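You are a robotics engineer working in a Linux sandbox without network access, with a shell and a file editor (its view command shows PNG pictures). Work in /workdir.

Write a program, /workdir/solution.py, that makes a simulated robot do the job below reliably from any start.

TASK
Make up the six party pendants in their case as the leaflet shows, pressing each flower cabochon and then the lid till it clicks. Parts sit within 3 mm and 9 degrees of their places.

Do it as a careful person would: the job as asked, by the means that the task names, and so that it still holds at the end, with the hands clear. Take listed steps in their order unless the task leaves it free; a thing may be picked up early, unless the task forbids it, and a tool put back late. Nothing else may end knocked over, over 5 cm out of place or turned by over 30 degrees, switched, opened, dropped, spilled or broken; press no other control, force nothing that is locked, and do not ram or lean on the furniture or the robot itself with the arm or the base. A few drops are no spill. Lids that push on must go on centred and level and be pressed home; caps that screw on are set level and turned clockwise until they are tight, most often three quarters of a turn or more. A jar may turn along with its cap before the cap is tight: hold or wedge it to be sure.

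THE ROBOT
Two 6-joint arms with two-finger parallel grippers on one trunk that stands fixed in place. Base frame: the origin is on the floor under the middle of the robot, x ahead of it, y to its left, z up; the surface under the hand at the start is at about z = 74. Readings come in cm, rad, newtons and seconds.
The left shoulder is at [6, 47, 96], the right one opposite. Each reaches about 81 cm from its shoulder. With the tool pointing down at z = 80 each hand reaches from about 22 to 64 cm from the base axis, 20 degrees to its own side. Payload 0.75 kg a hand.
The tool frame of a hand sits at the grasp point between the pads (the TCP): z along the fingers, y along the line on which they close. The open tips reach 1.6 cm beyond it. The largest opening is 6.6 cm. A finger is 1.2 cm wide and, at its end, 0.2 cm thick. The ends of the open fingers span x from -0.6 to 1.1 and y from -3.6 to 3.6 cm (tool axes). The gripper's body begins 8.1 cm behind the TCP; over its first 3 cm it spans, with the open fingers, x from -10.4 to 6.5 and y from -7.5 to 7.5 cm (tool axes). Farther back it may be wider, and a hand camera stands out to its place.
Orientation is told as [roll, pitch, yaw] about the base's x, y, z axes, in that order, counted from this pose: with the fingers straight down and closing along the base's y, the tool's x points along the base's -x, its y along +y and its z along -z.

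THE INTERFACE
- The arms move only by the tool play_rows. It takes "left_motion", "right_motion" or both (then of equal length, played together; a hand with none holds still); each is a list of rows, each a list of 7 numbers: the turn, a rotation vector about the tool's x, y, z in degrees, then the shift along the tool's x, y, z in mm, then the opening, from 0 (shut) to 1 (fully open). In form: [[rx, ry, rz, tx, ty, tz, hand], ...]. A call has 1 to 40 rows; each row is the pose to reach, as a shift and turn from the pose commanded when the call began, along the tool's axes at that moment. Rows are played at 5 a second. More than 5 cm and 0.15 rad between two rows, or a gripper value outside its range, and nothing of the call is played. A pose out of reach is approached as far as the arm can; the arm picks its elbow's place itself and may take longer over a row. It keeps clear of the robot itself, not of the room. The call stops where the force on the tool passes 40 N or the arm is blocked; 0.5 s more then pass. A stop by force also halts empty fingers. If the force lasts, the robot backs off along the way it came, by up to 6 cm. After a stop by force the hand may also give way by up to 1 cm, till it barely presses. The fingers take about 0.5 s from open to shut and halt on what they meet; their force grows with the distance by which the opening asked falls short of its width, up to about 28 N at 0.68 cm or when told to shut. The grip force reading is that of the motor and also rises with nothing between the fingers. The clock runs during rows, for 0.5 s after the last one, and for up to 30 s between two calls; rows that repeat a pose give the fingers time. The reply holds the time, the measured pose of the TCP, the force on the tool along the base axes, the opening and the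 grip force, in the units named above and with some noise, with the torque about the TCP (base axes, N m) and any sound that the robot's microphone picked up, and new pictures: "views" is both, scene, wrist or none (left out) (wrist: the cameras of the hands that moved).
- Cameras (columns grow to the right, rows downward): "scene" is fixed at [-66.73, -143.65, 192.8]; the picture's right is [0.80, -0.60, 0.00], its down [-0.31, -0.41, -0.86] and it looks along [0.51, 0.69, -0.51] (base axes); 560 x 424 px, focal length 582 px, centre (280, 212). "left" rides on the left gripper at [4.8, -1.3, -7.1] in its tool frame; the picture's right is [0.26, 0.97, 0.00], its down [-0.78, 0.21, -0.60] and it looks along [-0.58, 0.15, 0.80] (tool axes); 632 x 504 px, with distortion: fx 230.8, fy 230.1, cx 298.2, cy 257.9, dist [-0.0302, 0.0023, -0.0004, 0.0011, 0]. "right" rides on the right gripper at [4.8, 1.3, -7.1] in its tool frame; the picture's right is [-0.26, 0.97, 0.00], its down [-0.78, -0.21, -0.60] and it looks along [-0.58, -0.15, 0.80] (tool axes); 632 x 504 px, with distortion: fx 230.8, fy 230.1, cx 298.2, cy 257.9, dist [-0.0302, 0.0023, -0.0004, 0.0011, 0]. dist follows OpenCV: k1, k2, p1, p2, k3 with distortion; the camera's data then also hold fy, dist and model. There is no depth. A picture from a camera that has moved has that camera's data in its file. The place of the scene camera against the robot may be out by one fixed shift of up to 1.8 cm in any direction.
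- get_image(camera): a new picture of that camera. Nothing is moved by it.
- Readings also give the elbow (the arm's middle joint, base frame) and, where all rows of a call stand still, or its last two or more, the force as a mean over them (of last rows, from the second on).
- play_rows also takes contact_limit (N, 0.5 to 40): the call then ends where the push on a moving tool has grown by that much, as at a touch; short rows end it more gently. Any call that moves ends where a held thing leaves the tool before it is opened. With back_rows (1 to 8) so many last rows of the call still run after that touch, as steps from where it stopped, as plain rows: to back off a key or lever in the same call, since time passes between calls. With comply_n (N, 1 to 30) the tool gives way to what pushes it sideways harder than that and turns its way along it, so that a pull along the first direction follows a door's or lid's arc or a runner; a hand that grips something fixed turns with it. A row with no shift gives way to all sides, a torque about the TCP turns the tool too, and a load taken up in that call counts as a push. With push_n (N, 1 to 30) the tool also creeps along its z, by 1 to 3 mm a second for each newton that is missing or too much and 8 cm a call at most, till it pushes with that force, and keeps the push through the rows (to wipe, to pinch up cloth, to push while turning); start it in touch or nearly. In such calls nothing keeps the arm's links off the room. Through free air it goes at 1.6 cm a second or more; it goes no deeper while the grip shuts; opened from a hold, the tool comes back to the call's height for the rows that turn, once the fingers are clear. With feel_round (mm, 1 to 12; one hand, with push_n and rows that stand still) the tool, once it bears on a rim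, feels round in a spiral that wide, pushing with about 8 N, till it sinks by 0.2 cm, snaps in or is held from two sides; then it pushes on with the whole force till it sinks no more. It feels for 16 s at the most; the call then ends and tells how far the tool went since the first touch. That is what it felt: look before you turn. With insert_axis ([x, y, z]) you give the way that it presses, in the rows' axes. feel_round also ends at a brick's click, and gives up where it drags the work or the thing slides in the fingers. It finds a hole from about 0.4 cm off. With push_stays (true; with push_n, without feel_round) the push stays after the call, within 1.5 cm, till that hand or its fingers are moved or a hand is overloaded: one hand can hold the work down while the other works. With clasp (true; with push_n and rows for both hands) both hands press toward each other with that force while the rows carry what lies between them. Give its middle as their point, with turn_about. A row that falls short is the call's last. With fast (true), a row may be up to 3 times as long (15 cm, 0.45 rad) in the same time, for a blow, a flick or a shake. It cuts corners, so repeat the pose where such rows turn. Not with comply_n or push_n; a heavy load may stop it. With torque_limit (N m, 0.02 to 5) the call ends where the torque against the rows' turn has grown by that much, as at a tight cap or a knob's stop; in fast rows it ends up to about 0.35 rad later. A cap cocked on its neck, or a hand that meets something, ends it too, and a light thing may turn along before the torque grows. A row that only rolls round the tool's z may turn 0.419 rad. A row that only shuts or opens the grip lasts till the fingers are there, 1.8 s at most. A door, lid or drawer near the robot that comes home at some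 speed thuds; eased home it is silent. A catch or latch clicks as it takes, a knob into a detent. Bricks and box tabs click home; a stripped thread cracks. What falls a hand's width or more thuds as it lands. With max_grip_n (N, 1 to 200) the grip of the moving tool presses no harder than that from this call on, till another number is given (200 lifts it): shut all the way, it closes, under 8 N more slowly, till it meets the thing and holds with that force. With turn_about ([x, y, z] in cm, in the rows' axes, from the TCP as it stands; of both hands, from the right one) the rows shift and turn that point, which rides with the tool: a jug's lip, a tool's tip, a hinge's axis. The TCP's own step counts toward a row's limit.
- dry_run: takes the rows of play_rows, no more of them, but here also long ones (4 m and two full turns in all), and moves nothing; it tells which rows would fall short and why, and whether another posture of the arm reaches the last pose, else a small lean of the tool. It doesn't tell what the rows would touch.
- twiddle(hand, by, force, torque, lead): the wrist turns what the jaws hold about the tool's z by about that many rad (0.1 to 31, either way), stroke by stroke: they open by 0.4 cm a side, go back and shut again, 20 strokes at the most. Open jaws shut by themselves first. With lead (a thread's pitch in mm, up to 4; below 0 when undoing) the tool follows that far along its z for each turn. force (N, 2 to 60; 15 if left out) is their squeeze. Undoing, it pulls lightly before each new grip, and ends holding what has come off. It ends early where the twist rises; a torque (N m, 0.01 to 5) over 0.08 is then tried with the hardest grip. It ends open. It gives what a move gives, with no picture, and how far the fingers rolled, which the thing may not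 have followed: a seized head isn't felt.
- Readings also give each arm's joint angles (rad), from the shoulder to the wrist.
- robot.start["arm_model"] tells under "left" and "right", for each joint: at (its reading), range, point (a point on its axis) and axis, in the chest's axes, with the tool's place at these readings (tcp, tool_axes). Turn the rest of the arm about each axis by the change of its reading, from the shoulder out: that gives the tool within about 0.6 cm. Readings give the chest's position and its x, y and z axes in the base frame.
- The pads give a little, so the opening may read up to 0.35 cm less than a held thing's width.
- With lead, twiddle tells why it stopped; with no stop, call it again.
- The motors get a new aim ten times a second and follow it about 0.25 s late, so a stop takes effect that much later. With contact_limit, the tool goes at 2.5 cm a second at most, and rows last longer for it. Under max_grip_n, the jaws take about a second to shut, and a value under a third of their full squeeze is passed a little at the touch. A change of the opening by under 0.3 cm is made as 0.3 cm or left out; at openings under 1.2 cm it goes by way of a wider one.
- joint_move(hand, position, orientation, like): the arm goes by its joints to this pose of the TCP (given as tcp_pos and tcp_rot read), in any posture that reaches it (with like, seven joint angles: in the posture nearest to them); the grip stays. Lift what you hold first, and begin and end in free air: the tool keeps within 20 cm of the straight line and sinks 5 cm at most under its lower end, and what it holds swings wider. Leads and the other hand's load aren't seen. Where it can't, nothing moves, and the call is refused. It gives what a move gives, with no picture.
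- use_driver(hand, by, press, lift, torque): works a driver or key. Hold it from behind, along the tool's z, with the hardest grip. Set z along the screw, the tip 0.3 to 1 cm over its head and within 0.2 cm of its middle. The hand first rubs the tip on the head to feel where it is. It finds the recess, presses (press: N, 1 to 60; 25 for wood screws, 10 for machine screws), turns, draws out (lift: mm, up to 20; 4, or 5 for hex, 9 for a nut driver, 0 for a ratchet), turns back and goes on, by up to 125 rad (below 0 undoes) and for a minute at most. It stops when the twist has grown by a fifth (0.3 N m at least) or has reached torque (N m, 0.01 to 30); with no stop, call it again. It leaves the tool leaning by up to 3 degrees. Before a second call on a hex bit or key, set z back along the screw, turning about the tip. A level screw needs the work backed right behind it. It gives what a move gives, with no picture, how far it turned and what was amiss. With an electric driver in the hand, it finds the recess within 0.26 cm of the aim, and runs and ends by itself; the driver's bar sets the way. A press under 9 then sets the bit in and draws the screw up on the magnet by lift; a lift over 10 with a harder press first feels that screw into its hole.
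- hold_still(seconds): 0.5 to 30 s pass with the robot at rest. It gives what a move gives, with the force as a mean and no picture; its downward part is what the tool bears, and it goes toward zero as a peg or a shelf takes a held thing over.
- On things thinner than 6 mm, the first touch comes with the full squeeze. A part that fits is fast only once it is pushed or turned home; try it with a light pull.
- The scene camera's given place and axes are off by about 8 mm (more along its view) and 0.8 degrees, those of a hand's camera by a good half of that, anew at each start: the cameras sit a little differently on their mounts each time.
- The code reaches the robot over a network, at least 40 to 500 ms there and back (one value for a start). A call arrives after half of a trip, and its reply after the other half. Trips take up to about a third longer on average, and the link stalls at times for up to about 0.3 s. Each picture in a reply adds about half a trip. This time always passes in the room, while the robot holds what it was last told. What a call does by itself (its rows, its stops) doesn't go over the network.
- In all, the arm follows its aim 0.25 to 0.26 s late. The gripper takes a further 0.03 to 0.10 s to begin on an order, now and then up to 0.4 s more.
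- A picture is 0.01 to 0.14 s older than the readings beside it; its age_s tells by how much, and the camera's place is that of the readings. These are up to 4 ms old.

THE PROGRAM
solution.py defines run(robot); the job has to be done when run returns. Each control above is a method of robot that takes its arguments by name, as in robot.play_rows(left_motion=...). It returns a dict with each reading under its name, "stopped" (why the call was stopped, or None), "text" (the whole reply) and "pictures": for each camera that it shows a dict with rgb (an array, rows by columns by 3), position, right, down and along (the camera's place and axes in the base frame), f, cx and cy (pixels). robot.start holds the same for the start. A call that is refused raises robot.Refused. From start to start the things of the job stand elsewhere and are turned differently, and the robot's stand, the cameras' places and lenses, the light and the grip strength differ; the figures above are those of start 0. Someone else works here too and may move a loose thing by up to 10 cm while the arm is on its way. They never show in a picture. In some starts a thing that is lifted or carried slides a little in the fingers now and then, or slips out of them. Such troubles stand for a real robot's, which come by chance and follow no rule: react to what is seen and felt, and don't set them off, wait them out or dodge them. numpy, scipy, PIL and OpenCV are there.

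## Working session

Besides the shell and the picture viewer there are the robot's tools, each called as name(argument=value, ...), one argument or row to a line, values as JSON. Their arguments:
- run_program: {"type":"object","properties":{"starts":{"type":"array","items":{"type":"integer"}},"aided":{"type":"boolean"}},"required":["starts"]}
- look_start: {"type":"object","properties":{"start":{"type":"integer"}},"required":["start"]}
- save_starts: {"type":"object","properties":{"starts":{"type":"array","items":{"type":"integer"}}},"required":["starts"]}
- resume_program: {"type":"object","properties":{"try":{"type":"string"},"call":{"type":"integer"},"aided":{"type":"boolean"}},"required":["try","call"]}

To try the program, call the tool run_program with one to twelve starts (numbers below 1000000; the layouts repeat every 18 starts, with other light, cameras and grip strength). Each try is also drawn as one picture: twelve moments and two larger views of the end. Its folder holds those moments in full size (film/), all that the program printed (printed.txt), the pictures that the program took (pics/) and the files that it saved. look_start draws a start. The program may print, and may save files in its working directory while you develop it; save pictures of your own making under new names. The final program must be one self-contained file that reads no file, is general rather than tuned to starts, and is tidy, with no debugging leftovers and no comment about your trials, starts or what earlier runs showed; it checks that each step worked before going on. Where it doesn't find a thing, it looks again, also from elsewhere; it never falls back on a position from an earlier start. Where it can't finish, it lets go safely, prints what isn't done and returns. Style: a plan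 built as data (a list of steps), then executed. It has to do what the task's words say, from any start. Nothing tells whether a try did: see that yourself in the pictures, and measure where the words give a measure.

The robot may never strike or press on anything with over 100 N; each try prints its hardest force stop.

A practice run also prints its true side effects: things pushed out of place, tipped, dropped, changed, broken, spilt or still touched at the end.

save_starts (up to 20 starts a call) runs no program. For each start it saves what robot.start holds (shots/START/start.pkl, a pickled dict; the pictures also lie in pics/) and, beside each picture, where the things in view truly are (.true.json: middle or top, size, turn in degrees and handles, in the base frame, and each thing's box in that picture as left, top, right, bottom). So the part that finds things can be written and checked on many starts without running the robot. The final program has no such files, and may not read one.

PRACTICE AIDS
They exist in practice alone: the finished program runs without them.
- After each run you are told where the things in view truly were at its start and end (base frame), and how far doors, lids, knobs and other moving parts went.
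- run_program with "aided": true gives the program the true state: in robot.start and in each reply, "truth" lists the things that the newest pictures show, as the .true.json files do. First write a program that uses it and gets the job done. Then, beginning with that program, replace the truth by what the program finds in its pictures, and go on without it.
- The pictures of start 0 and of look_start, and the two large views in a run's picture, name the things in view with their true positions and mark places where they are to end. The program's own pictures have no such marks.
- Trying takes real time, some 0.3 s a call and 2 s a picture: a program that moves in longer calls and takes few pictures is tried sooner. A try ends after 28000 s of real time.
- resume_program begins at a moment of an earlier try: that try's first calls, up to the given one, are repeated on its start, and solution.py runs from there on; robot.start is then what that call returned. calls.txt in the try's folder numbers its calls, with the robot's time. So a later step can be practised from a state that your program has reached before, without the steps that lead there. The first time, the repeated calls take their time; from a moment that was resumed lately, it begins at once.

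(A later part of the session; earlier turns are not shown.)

```bash
cd /workdir && cat src/e_*.py src/f_*.py
```

```text
# ---------------------------------------------------------------- settings, cabochons and the lid

GRIP_ANGLES, GRIP_PITCHES = np.radians(np.arange(0, 360, 15)), np.linspace(-1.6, 1.6, 33)
PAD = np.array([(x, 0, -up) for up in np.arange(0, .8, .05) for x in np.linspace(-.417 - .36 * up, .417 + .2 * up, 13)])
DISC = at_height(np.vstack([r * directions(np.arange(n) * 2 * np.pi / n) for r, n in ((.4, 4), (.75, 8), (1.1, 12))]), 0)


class Part:
    """A loose part: an upright prism.  Its frame sits under the middle of its outline."""
    margin = wall = dome = grip_height = 0.
    small, slack = True, 1.

    def __init__(self, name, outline, symmetry):
        self.name, self.outline = name, outline
        self.pose = self.seat = self.last_place = None
        self.turns = flat(0, 0, np.arange(symmetry) * 2 * np.pi / symmetry)
        self.points, self.normals = trace(outline, self.margin, 60)
        self.body = np.vstack([at_height(self.points[::2], z) for z in (0, self.wall)])

    def lose(self):
        if self.pose is not None:
            self.last_place = self.pose[:2, 3]
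        self.pose = self.seat = None

    def lies_at(self, point, within=1.):
        return self.pose is not None and np.linalg.norm(self.pose[:2, 3] - point) < within

    @cached_property
    def dislike(self):
        """What is added to the cost of each arm's grasps, as they have been tried without success."""
        return np.zeros((2, *self.grasps[0].shape[:2]))

    @cached_property
    def pads(self):
        """For each pitch, the hand's pose that brings the pads to the wall, closing along x."""
        R = turn(2, -np.pi / 2) @ DOWN @ turn(1, GRIP_PITCHES)
        pads = PAD @ np.swapaxes(R, 1, 2)
        heights = self.grip_height - pads[..., 2].min(1)
        touching = pads[..., 2] + heights[:, None] < self.wall
        return pose(R, np.c_[0 * heights, -np.average(pads[..., 1], 1, touching), heights])

    @cached_property
    def grasps(self):
        """The hand's poses in the part's frame by closing angle and pitch, and each angle's width and flaw."""
        middles, widths, flaws = [], [], []
        points, normals = trace(self.outline, self.margin, 360)
        for angle in GRIP_ANGLES:
            R = turn(2, angle)[:2, :2]
            across, along = (points @ R).T
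            facing, slope = (normals @ R).T
            lines = np.arange(-.9, .91, .05)
            under = abs(along - lines[:, None]) < .1
            slopes = np.array([np.average(slope + 0 * under, 1, under & (facing * side > 0)) for side in (1, -1)])
            askew = abs(slopes).max(0)
            k = np.argmin(askew + .02 * abs(lines))
            touched = across[abs(along - lines[k]) < .4]
            middle, width = np.array([touched.min() + touched.max(), 2 * lines[k]]) / 2, np.ptp(touched)
            near = [np.ptp(points @ directions(angle + step)) for step in (-.2, 0, .2)]
            unsteady = max(near[1] - (near[0] + near[2]) / 2 - .002, 0)
            body = abs(self.body[:, :2] @ R - middle)
            over_loop = (body[2 * len(self.points[::2]):] * (1, -1) > (width / 2 + .05, -1.1)).all(1).any()
            middles.append((*(R @ middle), .19 * over_loop))
            widths.append(width)
            flaws.append(np.inf if askew[k] > .33 else 3 * askew[k] + 8 * unsteady + over_loop)
        return pose(turn(2, GRIP_ANGLES), middles)[:, None] @ self.pads, np.array(widths), np.array(flaws)

    def silhouette(self, eyes):
        """The foot's and the shoulder's edges, and for each eye the way round in which they bound the part."""
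        wall = np.sign(eyes[..., :2] @ self.normals.T - (self.points * self.normals).sum(1))
        top, bottom = np.sign(eyes[..., 2:] - self.wall), np.sign(-eyes[..., 2:])
        edges = flat_edge(np.tile(self.points, (2, 1)), np.tile(self.normals, (2, 1)),
                          np.repeat([0, self.wall], len(self.points)))
        return *edges, np.concatenate([wall - bottom, top - wall], -1) / 2

    def walls(self, eye):
        """How far the wall at each point of the outline is turned toward the eye."""
        return ((eye[:2] - self.points) * self.normals).sum(1) / np.linalg.norm(eye)

    def face_score(self, view, poses):
        return 0.

    def paint(self, view, image):
        """Mark the pixels that the part takes up in a view."""
        cv2.fillConvexPoly(image, cv2.convexHull(view.project(apply(self.pose, self.body)).astype(np.int32)), 1)


class Setting(Part):
    margin, wall, grip_height = .25, .83, .33
    drop, rest, tolerance, seated = .72, -.08, np.array([.06, .06, .18, .05, .05, .03]), (.2, .2, .2, .1, .1, .15)
    tint = Tint(-1.3, .45, 0)
    RING, HOLE = directions(np.linspace(-1.5, 1.5, 11)), directions(np.linspace(-1.2, 1.2, 5))

    def __init__(self, shape):
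        super().__init__(shape.name + ' setting', shape.outline, 1)
        self.shape = shape
        self.loop = flat_edge(shape.loop + .367 * self.RING, self.RING, .43)
        self.body = np.vstack([self.body, self.loop[0]])

    def silhouette(self, eyes):
        points, tangents, ways = super().silhouette(eyes)
        ways = ways * ((points[:, 0] < 0) | (abs(points[:, 1]) > .35))
        shown = np.repeat(self.shows_loop(eyes)[..., None], len(self.RING), -1)
        return np.vstack([points, self.loop[0]]), np.vstack([tangents, self.loop[1]]), np.concatenate([ways, shown], -1)

    @staticmethod
    def shows_loop(eyes):
        return eyes[..., 0] > -.5 * eyes[..., 2]

    def edges(self, eye):
        """The rim's outer edge, its inner edge where the wall below it shows, and the loop."""
        points, normals, metal = self.points, self.normals, (GOLD, BRIGHT)
        outer = (points[:, 0] < 0) | (abs(points[:, 1]) > .35)
        inner = self.walls(eye) < -.2
        found = [(metal, *flat_edge(points[outer], normals[outer], self.wall)),
                 ((BRIGHT, PALE), *flat_edge((points - .19 * normals)[inner], -normals[inner], self.wall))]
        if self.shows_loop(eye):
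            found += [(metal, *self.loop), (metal, *flat_edge(self.shape.loop + .16 * self.HOLE, -self.HOLE, .43))]
        return found


class Cabochon(Part):
    margin, wall, dome, grip_height = -.014, .86, .25, .38
    drop, rest, tolerance, seated = .74, .13, np.array([.08, .08, .18, .06, .06, .04]), (.2, .2, .55, .2, .2, .15)

    def __init__(self, shape):
        super().__init__(shape.colour + ' cabochon', shape.outline, shape.symmetry)
        self.shape = shape
        self.mix = tuple(1.2 * unit(shape.rgb - shape.rgb.mean()))
        self.tint = Tint(np.arctan2(*chroma(shape.rgb)[::-1]), .25, 0)

    def edges(self, eye):
        """The shoulder, and the foot where the wall shows; from the side or from below, the silhouette."""
        if eye[2] < .3 * np.linalg.norm(eye):
            points, tangents, ways = self.silhouette(eye)
            return [(self.mix, points[ways != 0], (tangents * ways[:, None])[ways != 0])]
        walls = self.walls(eye)
        shoulder, foot = (walls < .03) | (walls > .2), walls > .15
        return [((self.mix, BRIGHT), *flat_edge(self.points[shoulder], self.normals[shoulder], self.wall)),
                ((self.mix, DARK), *flat_edge((self.points - .02 * self.normals)[foot], self.normals[foot], 0))]

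    def face_score(self, view, poses):
        """How well the middle of the face that shows suits the poses: a flower in front, plain behind."""
        up = unit(apply(inv(poses), view.pose[None, :3, 3]))[..., 2]
        middle = apply(poses, .55 * DISC) + (up > 0)[..., None] * poses[:, None, :3, 2] * self.wall
        plain = sample(view.layer(self.tint), view.project(middle)).mean(1)
        return .4 * np.clip(4 * up[:, 0], -1, 1) * (.7 - plain)


class Lid(Part):
    wall, grip_height, small = 2.26, .9, False
    slack = (1, 2, 2, 1, .5, .3)
    drop, rest, tolerance, seated = .94, .06, np.array([.06, .06, .18, .008, .03, .004]), (.2, .2, .3, .02, .06, .02)
    LINE = trace(rectangle(np.array([2.66, 17.205]), .01), 0, 160)

    def __init__(self):
        super().__init__('lid', rectangle(CASE_HALF, .2), 2)

    @cached_property
    def grasps(self):
        offsets, angles = grid(np.arange(-7., 8), (0, np.pi)).T
        return flat(0, offsets, angles)[:, None] @ self.pads, np.full(len(offsets), 2 * CASE_HALF[0]), .02 * abs(offsets)

    def paint(self, view, image):
        line = view.project(apply(self.pose, at_height(self.LINE[0], self.wall)))
        cv2.polylines(image, [line.astype(np.int32)], True, 1, 3)

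    def edges(self, eye, breadth=.107):
        """Both edges of the gold line on its top."""
        points, normals = self.LINE
        return [(GOLD, *flat_edge(points + side * breadth * normals, side * normals, self.wall)) for side in (1, -1)]


def measure(part, guess, views, spread, widths=(), slack=1e-5, axes=None):
    """Fit a part's pose, which may be off by a spread along and about some axes (or its own).

    Each view may be turned by the slack.  With widths, the part is searched for first.
    Returns the pose and the share of the part's edge points that were met in each view.
    """
    axes = guess @ pose(p=(0, 0, part.wall)) if axes is None else axes
    rest = inv(axes) @ guess

    def placer(k, seen):
        return lambda x: pose(rotation(x[..., 6 + 2 * k:8 + 2 * k] @ np.eye(2, 3))) @ seen @ nudge(x) @ rest
    targets = [(view, part.edges, placer(k, inv(view.pose) @ axes)) for k, view in enumerate(views)]
    covariance = np.diag(np.r_[spread, [slack] * 2 * len(views)]) ** 2
    starts = [0., explore(targets, covariance, widths, 200)] if widths else [0.]
    fits = [fit(targets, covariance, (3, 2, 2), start, noise=.5) for start in starts]
    x, _, seen, met = max(fits, key=lambda result: result[3].sum())
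    return axes @ nudge(x) @ rest, met / np.maximum(seen, 20)


def sight_axes(part, view):
    """Axes on a part whose z runs along the line of sight."""
    point = apply(part.pose, np.array([(0, 0, part.wall)]))[0]
    z = unit(point - view.pose[:3, 3])
    x = unit(np.cross(view.pose[:3, 1], z))
    return pose(np.transpose([x, np.cross(z, x), z]), point)


# ---------------------------------------------------------------- finding and telling the small parts

LEVEL, TILTED = (.15, .15, .02, .002, .002, .06), (.12, .12, .15, .1, .1, .08)


def unexplained(view, known):
    """How vivid and how pale each pixel is, leaving out what the known parts account for."""
    hue, vivid, pale = view.colours
    coloured, metal = np.zeros((2, *hue.shape), np.uint8)
    for part in known:
        part.paint(view, coloured if isinstance(part, Cabochon) else metal)
    coloured, metal = (cv2.dilate(image, np.ones((5, 5))) > 0 for image in (coloured, metal))
    golden = np.cos(hue - Setting.tint.hue) > .75
    return vivid * ~(coloured | metal & golden), pale * ~(coloured | metal)


def find_spots(views, ground, known):
    """The places where the views show small unknown things that stand out, the clearest first."""
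    chart = Chart(.3, 4)
    points, margin = chart.points, beyond(chart.points, BOARD_HALF)
    bare = np.all([ground(points[:, :2] + step) == 0 for step in grid((-2.2, 2.2), (-2.2, 2.2))], 0) | (abs(margin + 1.5) < 1)
    total, weights = np.zeros((2, len(points)))
    for view in views:
        uv, sight = view.project(points), unit(points - view.pose[:3, 3])
        foot = points + sight * (TABLE - .3) / sight[:, 2:]
        useful = view.shows(uv) & (foot[:, 0] > TABLE_EDGE) & ((margin < -.7) | (beyond(foot, BOARD_HALF) > .3) & (margin > .2))
        weight = useful * sight[:, 2] ** 6 * (1.15 + sight[:, 2])
        vivid, pale = unexplained(view, known)
        total, weights = total + weight * (sample(vivid, uv) + bare * sample(pale, uv)), weights + weight
    share, known = (cv2.GaussianBlur((part / (weights + .003)).reshape(chart.shape), (0, 0), .6 * chart.scale)
                    for part in (total, weights))
    score = share / np.maximum(known, .6) * (points[:, 0] < LEAFLET_FRONT - 1).reshape(chart.shape)
    cells = np.argwhere((score == cv2.dilate(score, np.ones((15, 15)))) & (score > .22))
    return chart.place(cells[np.argsort(-score[tuple(cells.T)])])


def outline_score(part, poses, views, width):
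    """For many poses: how well the part's silhouette bounds its colour or its glare in the views, from 0 to 1."""
    total, count = np.zeros((2, len(poses)))
    for view in views:
        seen = inv(view.pose) @ poses
        points, tangents, ways = part.silhouette(inv(seen)[:, :3, 3])
        uv, normal = view.across(seen, points, tangents)
        images = np.dstack([view.layer(part.tint._replace(glare=glare), .5 * width) for glare in (0, .9)])
        rise = sample(images, uv + width * normal) - sample(images, uv - width * normal)
        ways = ways * view.shows(uv)
        total, count = total + (rise * ways[..., None]).max(-1).sum(1), count + np.maximum(abs(ways).sum(1), 45)
    return total / count + sum(part.face_score(view, poses) for view in views) / len(views)


def resting_poses(part, point, ground, random, count=800):
    """Many ways in which a part may rest near a point: level, on its side, leaning on a step, sunk into the case."""
    ring = directions(ANGLES[::15])
    around = ground(point + 2.5 * ring)
    anyhow = random.uniform(0, 2 * np.pi, count)
    kinds = [(np.zeros(count), anyhow, 0, 0), (np.full(count, np.pi / 2), anyhow, 0, 0)]
    if np.ptp(around) > .3:
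        downhill = np.arctan2(*(-around @ ring)[::-1]) + .35 * random.normal(size=count)
        kinds += [(random.uniform(*tilts, count), downhill, 1.3, 0) for tilts in ((.15, .5), (.5, .95))]
    if ground(point) > CASE_RIM:
        kinds += [(random.uniform(0, .4, count), anyhow, 0, .35)]
    for tilt, way, ahead, sunk in kinds:
        places = point + .3 * random.normal(size=(count, 2))
        R = turn(2, way) @ turn(1, tilt) @ turn(2, random.uniform(0, 2 * np.pi, count))
        heights = ground(places + ahead * directions(way)) - (R[:, 2] @ part.body.T).min(1) - sunk
        yield pose(R, np.c_[places - R[:, :2, 2] * part.wall / 2, heights])


def unsupported(part, T, ground):
    """How far a pose is from resting on the ground; a leaning part has to touch both levels of a step."""
    points = apply(T, np.vstack([part.body, DISC]))
    levels = ground(points)
    gaps = points[:, 2] - levels
    if not .1 < tilt_of(T) < 1.3:
        return abs(gaps.min())
    upper = levels > levels.min() + .3
    return max(abs(gaps[upper].min()), abs(gaps[~upper].min())) if upper.any() else .7


def climb(part, poses, views, spread, random):
    """Get from many poses to the one whose silhouette suits the views best."""
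    for k, (width, kept) in enumerate(((5, 20), (4, 10), (3, 6), (2, 3), (2, 1))):
        best = poses[np.argsort(-outline_score(part, poses, views, width))[:kept]]
        steps = random.normal(size=(250, 6)) * spread * .7 ** k
        steps[:70, 5] += 2 * np.pi * random.integers(part.shape.symmetry, size=70) / part.shape.symmetry
        poses = np.vstack([best, best[random.integers(kept, size=len(steps))] @ nudge(steps)])
    return best[0]


def recognise(parts, point, ground, views, known):
    """The ways in which the parts fit what lies near a point: (score, part, pose), the best first."""
    places = point + grid(*[np.arange(-2, 2.1, .2)] * 2)
    discs = at_height(places, ground(places) + .6)[:, None] + DISC
    bare = (beyond(discs, BOARD_HALF) < -.5) & (ground(discs) == 0)
    vivid = sum(weight * sample(image, view.project(discs))
                for view in views for weight, image in zip((1, bare), unexplained(view, known))).mean(1)
    if vivid.max() < .2 * len(views):
        return []
    middle, found, random = vivid > .9 * vivid.max(), [], np.random.default_rng(0)
    for part in parts:
        if max(sample(view.layer(part.tint), view.project(discs[middle])).mean() for view in views) > .1:
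            for poses in resting_poses(part, places[middle].mean(0), ground, random):
                spread = LEVEL if tilt_of(poses[0]) == 0 else TILTED
                T = climb(part, poses, views, np.array(spread) * (1, 1, 1, 1.3, 1.3, 2), random)
                if outline_score(part, T[None], views, 2)[0] > .4:
                    T, met = measure(part, T, views, spread, (2, 1.5, 1), slack=.003)
                    doubt = .5 * max(unsupported(part, T, ground) - .2, 0) + .08 * (spread is TILTED)
                    found.append((outline_score(part, T[None], views, 2)[0] + met.mean() - doubt, part, T))
    return sorted(found, key=lambda way: -way[0])


# ---------------------------------------------------------------- choosing grasps and ways

class Ground:
    """The height of the table and of what stands on it, also with the things grown by two margins."""
    CHART = Chart(0, 5)

    def __init__(self, case, parts):
        points = self.CHART.points
        heights = np.select([beyond(apply(inv(case), points), CASE_HALF) < 0, beyond(points, BOARD_HALF) < 0],
                            [INSERT_TOP, 0], TABLE).reshape(self.CHART.shape).astype(np.float32)
        for part in parts:
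            body = apply(part.pose, part.body)
            hull = cv2.convexHull(self.cells(body)[:, ::-1].astype(np.int32))
            cover = cv2.fillConvexPoly(np.full_like(heights, TABLE), hull, body[:, 2].max() + part.dome)
            heights = np.maximum(heights, cover)
        self.maps = [cv2.dilate(heights, cv2.getStructuringElement(cv2.MORPH_ELLIPSE, (size, size))) for size in (1, 3, 7)]

    def cells(self, points):
        cells = np.round((points[..., :2] - Chart.CORNER) * self.CHART.scale).astype(int)
        return np.clip(cells, 0, np.subtract(self.CHART.shape, 1))

    def __call__(self, points, margin=0):
        cells = self.cells(points)
        return self.maps[margin][cells[..., 0], cells[..., 1]]

    def free_spots(self):
        """Places on the board with room for a small part."""
        spots = grid(np.arange(-13.3, 11, 1.25), np.arange(-30., 31, 3))
        rings = [self(spots[:, None] + radius * directions(ANGLES[::20])) for radius in (.5, 1.6, 2.3)]
        return spots[(rings[0] == 0).all(1) & (rings[1] == 0).all(1) & (rings[2] <= 0).all(1)]


FINGER_POINTS = np.array([(x, y, -up) for up in (0, .4, .9, 1.5, 2.2, 3, 4.6)
                          for x in np.linspace(-.417 - .36 * up, .545 + .205 * up, 3) for y in (.1 * up, .222 + .42 * up)])
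FINGER_GAP, REGRASP, RESIDUAL_TILT = 1., 1., 1.
CLEARANCE, HIGHEST_GRIP = .12, .27


def clearance(poses, openings, ground, margin):
    """How far the fingers and the gripper's body stay above the ground."""
    fingers = FINGER_POINTS + np.broadcast_to(openings, poses.shape[:-2])[..., None, None] * (0, .5, 0)
    body = np.broadcast_to(HAND_CORNERS[-12:], (*poses.shape[:-2], 12, 3))
    points = apply(poses, np.concatenate([fingers, fingers * (1, -1, 1), body], -2))
    return (points[..., 2] - ground(points, margin)).min(-1)


def effort(arm, poses, openings, ground):
    """How awkward hand poses are; infinite where they are out of reach or the hand would hit something."""
    lean, room = np.arccos(np.clip(-poses[..., 2, 2], -1, 1)), arm.room(poses)
    slant = np.arccos(np.clip(poses[..., 2, :3] @ unit(arm.mount[:3, 3]), -1, 1))
    cost = (.7 * lean + 2 * np.maximum(lean - .5, 0) + np.maximum(slant - .7, 0)
            + 2.5 * np.maximum(.3 - room, 0) + 8 * np.maximum(.1 - room, 0) + np.where((room > 0) & (lean < .92), 0, np.inf))
    fine = np.isfinite(cost)
    openings = np.broadcast_to(openings, cost.shape)
    tight, loose = (clearance(poses[fine], openings[fine], ground, margin) for margin in (1, 2))
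    cost[fine] += np.where(tight < 0, np.inf, 10 * np.maximum(CLEARANCE - tight, 0) + .4 * (loose < CLEARANCE - .01))
    return cost


Move = namedtuple('Move', 'arm grasp width stop turn')


def plan_move(part, goal, arms, ground):
    """The next grasp on the part's way to its goal, and where to put it down if it cannot get there in one."""
    grasps, widths, flaws = part.grasps
    openings = np.minimum(widths + FINGER_GAP, FULL_OPENING)[:, None]
    lifts = np.clip(CLEARANCE - clearance(part.pose @ grasps, openings, ground, 1), 0, HIGHEST_GRIP)
    holds = flat(0, 0, z=lifts) @ part.pose @ grasps
    picks = np.array([effort(arm, holds, openings, ground) for arm in arms])
    picks += flaws[:, None] * (1 + abs(GRIP_PITCHES)) + 5 * lifts + part.dislike
    endings = np.array([effort(arm, (goal @ part.turns)[:, None, None] @ grasps, openings, ground) for arm in arms])
    puts = endings.min(1) + 3 * flaws[:, None]
    direct = picks + puts + (np.inf if part.small and tilt_of(part.pose) > .12 else 0)
    a, i, p = np.unravel_index(direct.argmin(), direct.shape)
    cost, stop = direct.min(), None
    if part.small and cost > REGRASP + .3:
        stops = flat(*ground.free_spots().T[..., None], GRIP_ANGLES)[:, :, None] @ part.pads
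        visits = np.array([effort(arm, stops, widths.max() + FINGER_GAP, ground) for arm in arms], np.float32)
        turned = visits[:, :, np.add.outer(*[np.arange(len(GRIP_ANGLES))] * 2) % len(GRIP_ANGLES)]
        onward = puts
        for _ in range(2):
            lying = (turned + np.float32(onward + flaws[:, None])[:, None, None]).min((0, 3, 4))
            ways = turned + lying[..., None, None] + REGRASP
            onward = np.minimum(puts, ways.min((1, 2)))
        residual = abs(np.subtract.outer(GRIP_PITCHES, GRIP_PITCHES))
        total = picks[..., None] + ways.min((1, 2))[:, :, None] + np.where(residual < RESIDUAL_TILT, 2.5 * residual, np.inf)
        if total.min() < cost:
            a, i, p, laid = np.unravel_index(total.argmin(), total.shape)
            s, yaw = np.unravel_index(ways[a, :, :, i, laid].argmin(), lying.shape)
            cost, stop = total.min(), stops[s, (i + yaw) % len(GRIP_ANGLES), laid]
    if not np.isfinite(cost):
        part.lose()
        raise Trouble(f'no grasp leads the {part.name} to its place')
    part.dislike[a, i] += .5
    return Move(arms[a], inv(part.pose) @ holds[i, p], widths[i], stop, part.turns[endings[a, :, i, p].argmin()])
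```

```bash
cd /workdir && cat src/g_*.py
```

```text
# ---------------------------------------------------------------- looking about

SIDES = {'left': 1, 'right': -1}
CALIBRATION = [(-4, 10, 7, 0, .3), (-2, 12, 9, -1.6, 0), (3, 16, 7, 1.2, 0), (0, 24, 9, -2.4, -.2)]
SURVEYS = [[(9, 8), (-9, 8), (-9, 29), (9, 29)],
           [(0, 2), (14, 17), (13, 37), (0, 38), (-13, 38), (-14, 17)]]
SLANTS = [(-5, 0), (2.5, 4.5), (2.5, -4.5)]
LID_SLANTS = [(-3.5, 3.5), (2.5, -3.5)]
LID_RESTS = [(0, 0), (1, 0), (2.2, 0), (-1, 0), (1.2, .25), (1.2, -.25), (1, .5), (1, -.5)]
LID_SEARCH = (.5, .6, .4, .025, .08, .02)
FAR, NEAR, RECOGNISED = 27., 14.5, 1.


def missing(parts):
    return [part for part in parts if part.pose is None]


def located(parts):
    return [part for part in parts if part.pose is not None]


class Scene:
    """The two arms, and what their cameras have shown of the work."""

    def __init__(self, robot):
        self.estimate = Estimate()
        self.arms = [Arm(robot, side, self.estimate) for side in SIDES]
        self.settings = {shape: Setting(shape) for shape in SHAPES}
        self.cabochons = {shape: Cabochon(shape) for shape in SHAPES}
        self.lid = Lid()
        self.pieces = [*self.settings.values(), *self.cabochons.values()]
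        self.parts = [*self.pieces, self.lid]
        self.working = set()

    def ground(self, *without):
        return Ground(self.estimate.case, [part for part in located(self.parts) if part not in without])

    def empty_recesses(self):
        return [shape for shape in SHAPES if self.settings[shape].seat is None]

    def contents(self):
        """The uppermost part in each filled recess."""
        stacks = [[part for part in (self.settings[shape], self.cabochons[shape]) if part.seat is not None] for shape in SHAPES]
        return [stack[-1] for stack in stacks if stack]

    def rest_pose(self, arm):
        return inv(self.estimate.board) @ downward(32, 42 * SIDES[arm.side], 22, -.2 * SIDES[arm.side])

    def use(self, *arms):
        """Clear the work area for some arms."""
        for arm in self.arms:
            if arm in self.working and arm not in arms:
                arm.travel(self.rest_pose(arm), grip=FULL_OPENING)
        self.working = set(arms)

    def look(self, arm):
        """Take a picture and bring the estimate up to date with it."""
        view = arm.view()
        clear = view.clear.copy()
        if arm.load is not None and arm.load.small:
            view.hide(apply(inv(arm.mount) @ arm.held, arm.load.body), 6)
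        view.case_met = arm.register(view, case_edges(self.empty_recesses()), content_edges(self.contents()))
        view.clear = clear
        for part in self.parts:
            if part.seat is not None:
                part.pose = self.estimate.case @ part.seat
        return view

    def watch(self, point, away, offsets=((0, 0),)):
        """Views of a point, by the arm that suits best."""
        aims = {arm: arm.aim(point, away, offsets) for arm in self.arms}
        arm = min(aims, key=lambda arm: aims[arm][0] - .02 * point[1] * SIDES[arm.side] - .2 * (arm in self.working))
        self.use(arm)
        views = []
        for T in aims[arm][1]:
            arm.travel(T, grip=FULL_OPENING)
            views.append(self.look(arm))
        return views

    def calibrate(self):
        """Learn each camera's place on its hand, where the board and the case are, and each arm's errors."""
        for arm in self.arms:
            arm.anchor(self.rest_pose(arm))
            for opening in (2.5, 3.5, 1.5):
                wide = arm.picture(), arm.opening
                arm.set_grip(opening)
                found = arm.find_mount([wide, (arm.picture(), arm.opening)])
                arm.set_grip(FULL_OPENING)
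                if found:
                    break
        for arm in self.arms:
            sign = SIDES[arm.side]
            self.use(arm)
            arm.travel(inv(self.estimate.board) @ downward(42, 14 * sign, 24, 0, .3))
            if arm is self.arms[0]:
                self.estimate.state[BOARD_STATE] += spot([arm.view()], board_edges, 0, 1., np.arange(-.6, .61, .05))
                self.spot_case(arm)
            views = [self.look(arm)]
            for x, y, z, yaw, pitch in CALIBRATION:
                T = downward(x, y * sign, z, yaw * sign, pitch)
                if arm.room(T) > 0:
                    arm.travel(T)
                    views.append(self.look(arm))
            if sum(view.case_met is False for view in views) > 1:
                self.find_case(arm)

    def spot_case(self, arm):
        self.estimate.state[CASE_STATE] = spot([arm.view()], case_edges(self.empty_recesses()), 1.2, .4,
                                               np.arange(-1.5, 1.51, .05), BOARD_HALF)

    def find_case(self, arm):
        """Look for the case from high above, after it was not seen where expected."""
        for y in (0, 8, 16):
            arm.travel(arm.aim(np.array([0, y * SIDES[arm.side], 0]), FAR)[1][0])
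            if self.look(arm).case_met:
                return
            self.spot_case(arm)
            self.estimate.loosen(CASE_STATE, (.5, .5, .03))
            if self.look(arm).case_met:
                return
        raise Trouble('the case is not to be seen')

    def find_lid(self, views):
        """Spot the lid by its gold line and measure it from both ends; it may also lie on the case, level or not."""
        lid = self.lid
        for top in (lid.wall, lid.wall + 1.5):
            place = planar(spot(views, lambda eye: lid.edges(eye, .35), top, .25, np.arange(-1.5, 1.51, .03)))
            ends = apply(place, np.array([(0, 13, 1), (0, -13, 1)]))
            close = [view for end in ends for view in self.watch(end, NEAR + 4, LID_SLANTS)]
            guesses = [place @ pose(turn(1, roll), (0, 0, lid.wall + height)) @ flat(0, 0, z=-lid.wall)
                       for height, roll in LID_RESTS]
            T, met = max((measure(lid, guess, close, LID_SEARCH, (8, 5, 3, 2)) for guess in guesses),
                         key=lambda found: found[1].mean())
            if met.mean() > .77:
                lid.pose = T
                return

    def identify(self, point, trusted):
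        """Look closely at what lies at a point, and take it for the loose part that fits best."""
        loose = [part for part in self.pieces if part.seat is None]
        seated = [part for part in self.pieces if part.seat is not None]
        ground = self.ground(*loose)
        views = self.watch(np.r_[point, ground(point)], NEAR, SLANTS)
        for score, part, T in recognise(loose, point, ground, views, located(trusted)):
            taken = any(type(other) is type(part) and other.lies_at(T[:2, 3]) for other in seated)
            if score > RECOGNISED + .3 * (part.pose is not None) and not taken:
                for other in loose:
                    if other.lies_at(T[:2, 3]):
                        other.lose()
                part.pose = T
                return

    def search(self, tour, wanted, trusted):
        """Look down on some places, then closely at all that is no trusted part, until the wanted parts are found."""
        views = [view for point in tour for view in self.watch(np.r_[point, 0], FAR)]
        if self.lid.pose is None:
            self.find_lid(views)
        here, spots = tour[-1], list(find_spots(views, self.ground(*self.pieces), located(trusted))[:20])
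        while spots and any(part.small for part in missing(wanted)):
            spots.sort(key=lambda point: np.linalg.norm(point - here) + 9 * (point[1] * here[1] < 0))
            here = spots.pop(0)
            self.identify(here, trusted)

    def find(self, *wanted):
        """Look for the wanted parts that are missing: near where they last were, then all over, then once more."""
        for part in missing(wanted):
            if part.last_place is not None:
                self.search([part.last_place], [part],
                            [other for other in self.parts if not other.lies_at(part.last_place)])
        finished = [stack[shape] for shape in SHAPES for stack in (self.settings, self.cabochons)
                    if self.cabochons[shape].seat is not None]
        for trusted in (self.parts, finished + [self.lid], []):
            for survey in SURVEYS:
                if missing(wanted):
                    self.search([np.array([x, y * sign]) for sign in (1, -1) for x, y in survey[::-sign]], wanted, trusted)
        if missing(wanted):
            raise DeadEnd('not found: ' + ', '.join(part.name for part in missing(wanted)))
```

```bash
cd /workdir && cat src/h_*.py; cat dev/harness.py
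```

```text
# ---------------------------------------------------------------- doing the job

HOVER, ATTEMPTS, SEEN = 3.5, 14, .45
PICK_TOLERANCE = np.array([.2, .15, .12, .05, .05, .05])
LAY_TOLERANCE = np.array([.5, .5, .1, .08, .08, .1])
PRESS_TOLERANCE = np.array([.2, .2, .3, .1, .1, .1])
PRESS_FORCES = (3, 8, 12, 16, 20, 24, 28, 32)
SAME_DEPTH, STILL = np.array([.15, .15, .02, .01, .01, .08]), np.array([.015, .015, .015, .005, .005, .005])
SHIFT, SWIVEL = np.array([.15, .02, .15, .005, .01, .03]), np.array([.3, .05, .3, .03, .12, .1])
LID_PLAY = np.array([.1, .3, .1, .02, .03, .02])


class Job:
    """The hands' work: each action checks its own result and raises Trouble where it failed."""

    def __init__(self, robot):
        self.scene = Scene(robot)
        self.arms = self.scene.arms
        self.earlier_clicks = 0

    def clicks(self):
        return sum(arm.clicks for arm in self.arms)

    def home(self, part):
        """Where a part belongs, in the case's frame."""
        if isinstance(part, Cabochon):
            return raised(self.scene.settings[part.shape].seat, SETTING_FLOOR)
        return part.shape.recess if part.small else flat(0, 0, z=CASE_RIM)

    def track(self, part, arm):
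        """Measure a part anew from the hand that comes for it, or has just gripped it."""
        view, gripped = self.scene.look(arm), arm.load is part
        if part.small and (gripped or tilt_of(part.pose) > .05):
            T, met = measure(part, part.pose, [view], SAME_DEPTH, (5, 3, 2), axes=sight_axes(part, view))
        else:
            T, met = measure(part, part.pose, [view], np.multiply(LEVEL, part.slack), (5, 3, 2))
        if met[0] > SEEN:
            part.pose = T
        elif not gripped:
            raise Trouble(f'the {part.name} is not where it was')

    def check_hold(self, arm, *helpers, roughly=False):
        """See whether the load has slid in the fingers, and how far."""
        views = [self.scene.look(arm) for arm in (arm, *helpers)]
        part, hand = arm.load, arm.hand()
        part.pose = hand @ arm.held
        if part.small:
            T, met = part.pose, measure(part, part.pose, views, STILL, axes=hand)[1].mean() + .1
            searches = [(.85, SHIFT, hand), (.55, SWIVEL, hand)]
        else:
            T, met, searches = None, 0, [(1, LID_PLAY, None), (.7, 3 * LID_PLAY, None)]
        for enough, spread, axes in searches:
            if met < enough:
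                slid, shares = measure(part, part.pose, views, spread, (5, 3, 2), axes=axes)
                if shares.mean() > met:
                    T, met = slid, shares.mean()
        if met > SEEN:
            # A part that only looks larger or smaller has not slid: its size changes with the background.
            axes = sight_axes(part, views[0])
            slide = difference(axes, T @ inv(part.pose) @ axes)
            if part.small and np.hypot(*slide[:2]) < .08:
                T = pose(p=-slide[2] * axes[:3, 2]) @ T
            arm.held = inv(hand) @ T
        elif not roughly:
            raise Trouble(f'the {part.name} is not seen in the hand')
        return views[0]

    def pick(self, part, move):
        arm, grasp = move.arm, move.grasp

        def short_of(distance):
            return part.pose @ grasp @ pose(p=(0, 0, -distance))
        self.scene.use(arm)
        arm.travel(short_of(HOVER), grip=min(move.width + FINGER_GAP, FULL_OPENING))
        self.track(part, arm)
        above = part.wall - part.grip_height + .6
        arm.glide(short_of(above + .3))
        self.track(part, arm)
        arm.settle(short_of(above), PICK_TOLERANCE * (1.5, 1, 2.5, 1, 1, 1))
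        arm.glide(short_of(.25))
        arm.settle(short_of(0), PICK_TOLERANCE)
        arm.load, arm.held, arm.source = part, inv(arm.hand()) @ part.pose, arm.hand()
        arm.set_grip(0)
        if abs(arm.opening + .1 - move.width) > .5:
            raise Trouble(f'the fingers did not close on the {part.name} as they should')
        part.pose = pose(p=-arm.hand()[:3, 1] * difference(arm.hand(), short_of(0))[1]) @ part.pose
        self.track(part, arm)
        arm.held = inv(arm.hand()) @ part.pose
        lifted = raised(arm.hand(), 1.3 if part.small else 2.5)
        arm.follow(arm.line(arm.hand(), lifted) + arm.line(lifted, lifted @ pose(p=(0, 0, -2.5))))

    def release(self, arm):
        part = arm.load
        part.pose, arm.load = arm.hand() @ arm.held, None
        arm.set_grip(min(arm.opening + FINGER_GAP, FULL_OPENING))
        arm.glide(raised(arm.hand(), HOVER))

    def lay(self, arm, stop):
        """Put the load down on the board, for a new grasp."""
        part = arm.load
        arm.travel(raised(stop, 2.))
        self.check_hold(arm, roughly=True)
        lowest = min(apply(stop @ arm.held, part.body)[:, 2].min(), apply(stop, FINGER_POINTS)[:, 2].min() - .1)
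        stop = raised(stop, .12 - lowest)
        arm.glide(raised(stop, .4))
        with suppress(Trouble):
            arm.settle(stop, LAY_TOLERANCE, tries=8)
        self.release(arm)
        if tilt_of(part.pose) > .25:
            part.lose()
        else:
            part.pose = flat(*part.pose[:2, 3], yaw_of(part.pose))

    def insert(self, arm, home):
        """Bring the load over its place in the case and let it drop in."""
        part, scene = arm.load, self.scene
        self.earlier_clicks = self.clicks()

        def goal(above=0.):
            return raised(scene.estimate.case @ home, part.drop + above)
        helpers = [] if part.small else [other for other in self.arms if other is not arm]
        for helper in helpers:
            scene.use(arm, helper)
            side, gripped = SIDES[helper.side], (home @ inv(arm.held))[1, 3]
            end = scene.estimate.case @ flat(0, side * max(19, 23 + side * gripped))
            helper.travel(helper.aim(end[:3, 3], 17)[1][0])
            scene.look(helper)
        arm.travel(goal(1.5) @ inv(arm.held))
        if not self.check_hold(arm, *helpers).case_met:
            scene.use(arm)
            scene.find_case(arm)
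            arm.travel(goal(1.5) @ inv(arm.held))
            self.check_hold(arm)
        arm.glide(goal(.4) @ inv(arm.held))
        self.check_hold(arm, *helpers)
        for attempt in range(4):
            arm.settle(goal(), part.tolerance, arm.held)
            self.check_hold(arm, *helpers)
            if np.linalg.norm(difference(goal(), arm.hand() @ arm.held) / part.tolerance) < 1.4 + .15 * attempt ** 2:
                self.release(arm)
                return self.check_seat(part, home, arm, *helpers)
        raise Trouble(f'the {part.name} does not come to rest over its place')

    def check_seat(self, part, home, *arms):
        """See whether a part lies in its place."""
        scene = self.scene
        views = [scene.look(arm) for arm in arms]
        if part.small:
            views += scene.watch((scene.estimate.case @ home)[:3, 3], NEAR - 2, SLANTS[1:])
        T, met = measure(part, raised(scene.estimate.case @ home, part.rest), views,
                         np.multiply(TILTED, part.slack), (4, 3, 2), slack=.002)
        miss = difference(scene.estimate.case @ home, T)
        if met.mean() < .5 or (abs(miss) > part.seated).any():
            part.pose = T
            if met.mean() < .7:
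                part.lose()
            raise Trouble(f'the {part.name} did not drop into its place')
        part.pose, part.seat = T, home @ flat(*miss[[0, 1, 5]], part.rest)

    def put(self, part):
        """Bring a part to its place, by way of the board if one grasp won't do."""
        scene = self.scene
        for _ in range(5):
            if part.seat is not None:
                return
            scene.find(part)
            goal = raised(scene.estimate.case @ self.home(part), part.drop)
            move = plan_move(part, goal, self.arms, scene.ground(part))
            try:
                self.pick(part, move)
            except Trouble:
                part.lose()
                raise
            if move.stop is None:
                return self.insert(move.arm, self.home(part) @ move.turn)
            self.lay(move.arm, move.stop)
            part.dislike[:] = 0
        raise Trouble(f'no grasp leads the {part.name} to its place')

    def press(self, part):
        """Press the middle of a part with the shut fingers, harder and harder until it clicks."""
        self.put(part)
        scene, top = self.scene, part.wall + part.dome
        lowest = np.clip(-8 * ATTITUDES[:, 2, 0], -1, 1)[:, None] * .417 * ATTITUDES[:, :, 0]
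        poses = pose(ATTITUDES, (0, 0, top) - lowest)
        costs = np.array([effort(arm, raised(part.pose @ poses, .5), 0, scene.ground()) + .2 * (arm not in scene.working)
                          for arm in self.arms])
        a, k = np.unravel_index(costs.argmin(), costs.shape)
        arm = self.arms[a]
        scene.use(arm)
        arm.travel(raised(part.pose @ poses[k], 2.), grip=4.)
        scene.look(arm)
        arm.glide(raised(part.pose @ poses[k], .8), grip=0)
        arm.settle(raised(part.pose @ poses[k], .45), PRESS_TOLERANCE)
        with suppress(Trouble):
            arm.glide(part.pose @ poses[k])
            for force in PRESS_FORCES:
                if self.clicks() == self.earlier_clicks:
                    arm.push(part.pose @ poses[k], force)
            arm.push(part.pose @ poses[k], 0)
            arm.glide(raised(arm.hand(), .6))
        arm.back_off()
        if self.clicks() == self.earlier_clicks:
            part.lose()
            raise Trouble(f'the {part.name} did not click')
        part.seat = raised(part.seat, -part.rest)

    def recover(self):
        """Get the hands empty and clear of the work: what is still held goes back to where it came from."""
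        for arm in self.scene.working:
            if arm.load is not None:
                with suppress(Trouble):
                    arm.set_grip(0)
                    if arm.opening > 1 and np.linalg.norm(difference(arm.source, arm.hand())[:3]) > .8:
                        arm.back_off()
                        arm.travel(raised(arm.source, .6))
                        arm.settle(raised(arm.source, .2), LAY_TOLERANCE, tries=5)
                part = arm.load
                part.pose, arm.load = arm.hand() @ arm.held, None
                part.lose()
                arm.set_grip(min(arm.opening + FINGER_GAP, FULL_OPENING))
            arm.back_off()

    def carry_out(self, step):
        for attempt in range(ATTEMPTS):
            try:
                if attempt:
                    self.recover()
                return step.action(*step.things)
            except Trouble as trouble:
                print(f'{step.words}: {trouble}')
        raise DeadEnd('it failed too often')


Step = namedtuple('Step', 'words action things')


def make_plan(job):
    scene = job.scene
    plan = [Step('find the board and the case', scene.calibrate, ()), Step('find the parts', scene.find, scene.parts)]
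    plan += [Step(f'lay the {part.name} in its recess', job.put, [part]) for part in scene.settings.values()]
    for part in [*scene.cabochons.values(), scene.lid]:
        plan += [Step(f'put the {part.name} on', job.put, [part]), Step(f'press the {part.name} home', job.press, [part])]
    return plan + [Step('take the hands away', scene.use, ())]


def run(robot):
    job = Job(robot)
    plan = make_plan(job)
    for done, step in enumerate(plan):
        try:
            job.carry_out(step)
        except DeadEnd as reason:
            with suppress(Trouble):
                job.recover()
                job.scene.use()
            print(f'Not done ({reason}): ' + '; '.join(step.words for step in plan[done:]))
            return
    print('All six pendants are made up and the case is shut.')


# ======== dev logging
import pickle as _pk, builtins as _b, time as _time
np.set_printoptions(precision=2,suppress=True,linewidth=200)
_run=run
def run(robot):
    out=open('out.txt','w');D=dict(views=[],events=[]);n=[0];pics=[0];truth={t['name']:t for t in robot.start.get('truth',[])};last=[robot.start]
    def log(*a): _b.print(f'[{n[0]}]',*a,file=out,flush=True)
    g=globals()
    def pr(*a):
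        log('PRINT',*a)
        if a[0].startswith(('All','Not')): _b.print(a[0][:60])
    g['print']=pr;g['log']=log
    def wrap(obj,name,after=None,before=None):
        f=obj[name] if isinstance(obj,dict) else getattr(obj,name)
        def w(*a,**k):
            if before: before(*a,**k)
            r=f(*a,**k)
            if after: after(r,*a,**k)
            return r
        obj.__setitem__(name,w) if isinstance(obj,dict) else setattr(obj,name,w)
    def called(r,arm,control,**k):
        n[0]+=1;pics[0]+=len(arm.reply.get('pictures') or ());truth.update({t['name']:t for t in arm.reply.get('truth',[])});last[0]=arm.reply
        if arm.reply.get('heard') or arm.reply['stopped']: log('   !!',arm.side,arm.reply.get('heard'),arm.reply['stopped'],arm.reply[arm.side+'_force'],arm.hand()[:3,3],arm.opening)
        if 'out of reach' in arm.reply['text']: log('   !!reach',arm.hand()[:3].round(2).tolist(),arm.q,[l for l in arm.reply['text'].split('\n') if 'out of reach' in l])
    wrap(Arm,'call',called)
    def tr(part):
        k=[t for m,t in truth.items() if m.startswith(part.name.split()[0].replace('lid','clear'))]
        return (k[0]['centre'],k[0]['yaw'],k[0]['tilt']) if k else ''
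    def ps(T): return '(%.2f %.2f %.2f y%.0f t%.0f)'%(*T[:3,3],np.degrees(yaw_of(T)),np.degrees(tilt_of(T)))
    def looked(v,s,arm):
        v.n=n[0];D['views'].append(dict(n=n[0],k=pics[0]-1,side=arm.side,pose=v.pose,hand=arm.hand(),clear=np.packbits(v.clear),case=s.estimate.case,board=s.estimate.board,truth=dict(truth)))
        if v.case_met is False or arm.info[1]: log('   reg',arm.side,v.case_met,arm.info,ps(s.estimate.case))
    wrap(Scene,'look',looked)
    quiet=[0]
    def measured(r,part,guess,views,spread,widths=(),**k):
        if not quiet[0]: log('   m' if spread is not STILL else '   still',part.name[:8],difference(guess,r[0]) if spread is not STILL else '',r[1]);D['events'].append(('measure',part.name,guess,[v.n for v in views],r[0]))
    wrap(g,'measure',measured)
    def recog(r,parts,point,ground,views,known):
        quiet[0]=0;log('  recog',point,[(p.name[:8],round(float(s),2),ps(T) if i==0 else int(np.degrees(tilt_of(T)))) for i,(s,p,T) in enumerate(r[:3])],tr(r[0][1]) if r else '');D['events'].append(('recog',point,[v.n for v in views]))
    wrap(g,'recognise',recog,lambda *a:quiet.__setitem__(0,1))
    wrap(g,'find_spots',lambda r,*a:log('  spots',r.round(0).astype(int).tolist()))
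    wrap(g,'plan_move',lambda r,part,*a:log('  plan',part.name,ps(part.pose),r.arm.side,'%.0f %.1f h%.2f'%(np.degrees(np.arctan2(r.grasp[1,1],r.grasp[0,1])),np.arctan2(r.grasp[2,0],-r.grasp[2,2]),r.grasp[2,3]),'stop '+ps(r.stop) if r.stop is not None else 'direct',tr(part)),
        lambda part,goal,arms,*a:D['events'].append(('plan',part.name,{p.name:(p.pose,p.seat) for p in J[0].scene.parts},arms[0].estimate.state.copy(),[a.mount for a in arms])))
    m=[0]
    _settle=Arm.settle
    def settle(arm,goal,tol,held=np.eye(4),**k):
        m=n[0];ok=False
        try: _settle(arm,goal,tol,held,**k);ok=True
        finally: log('   settle',ok,n[0]-m,difference(goal,arm.hand()@held),*([arm.q,arm.command-arm.q,arm.reply[arm.side+'_force']] if n[0]-m>7 or not ok else []))
    Arm.settle=settle
    wrap(Arm,'push',lambda r,arm,T,f:log('   push',f,arm.hand()[:3,3]-T[:3,3],arm.reply[arm.side+'_force']))
    J=[]
    wrap(Job,'__init__',lambda r,j,*a:J.append(j))
    wrap(Job,'carry_out',lambda r,j,step:log('DONE',step.words,'t=%.0f'%last[0]['t'],*[tr(p) for p in step.things[:1]],'case',truth.get('long pendant case',{}).get('centre'),ps(j.scene.estimate.case)))
    wrap(Job,'pick',lambda r,j,part,move:log('  picked','%.2f %.2f'%(move.arm.opening,move.width),difference(inv(move.grasp),move.arm.held)))
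    wrap(Job,'release',None,lambda j,arm:log('  release',tr(arm.load)))
    wrap(Job,'check_seat',lambda r,j,part,*a:log('  seated',tr(part)))
    h=[0]
    wrap(Job,'check_hold',lambda r,j,arm,*a,**k:abs(h[0]-arm.held).max()>1e-6 and arm.load.small and log('   SLID',difference(np.eye(4),arm.held@inv(h[0]))),lambda j,arm,*a,**k:h.__setitem__(0,arm.held))
    wrap(Arm,'find_mount',lambda r,a,*k:log('mount',r))
    faults=dict(FAULTS)
    def fault(j,arm):
        if arm.load.name in faults and arm.hand()[2,3]>1.6:
            d=faults.pop(arm.load.name);log('  FAULT',d);arm.glide(pose(p=d)@arm.hand())
    wrap(Job,'release',None,fault)
    try: _run(robot)
    finally: log('END',last[0]['t'],'cpu %.0f'%_time.process_time());_pk.dump(D,open('data.pkl','wb'))
```

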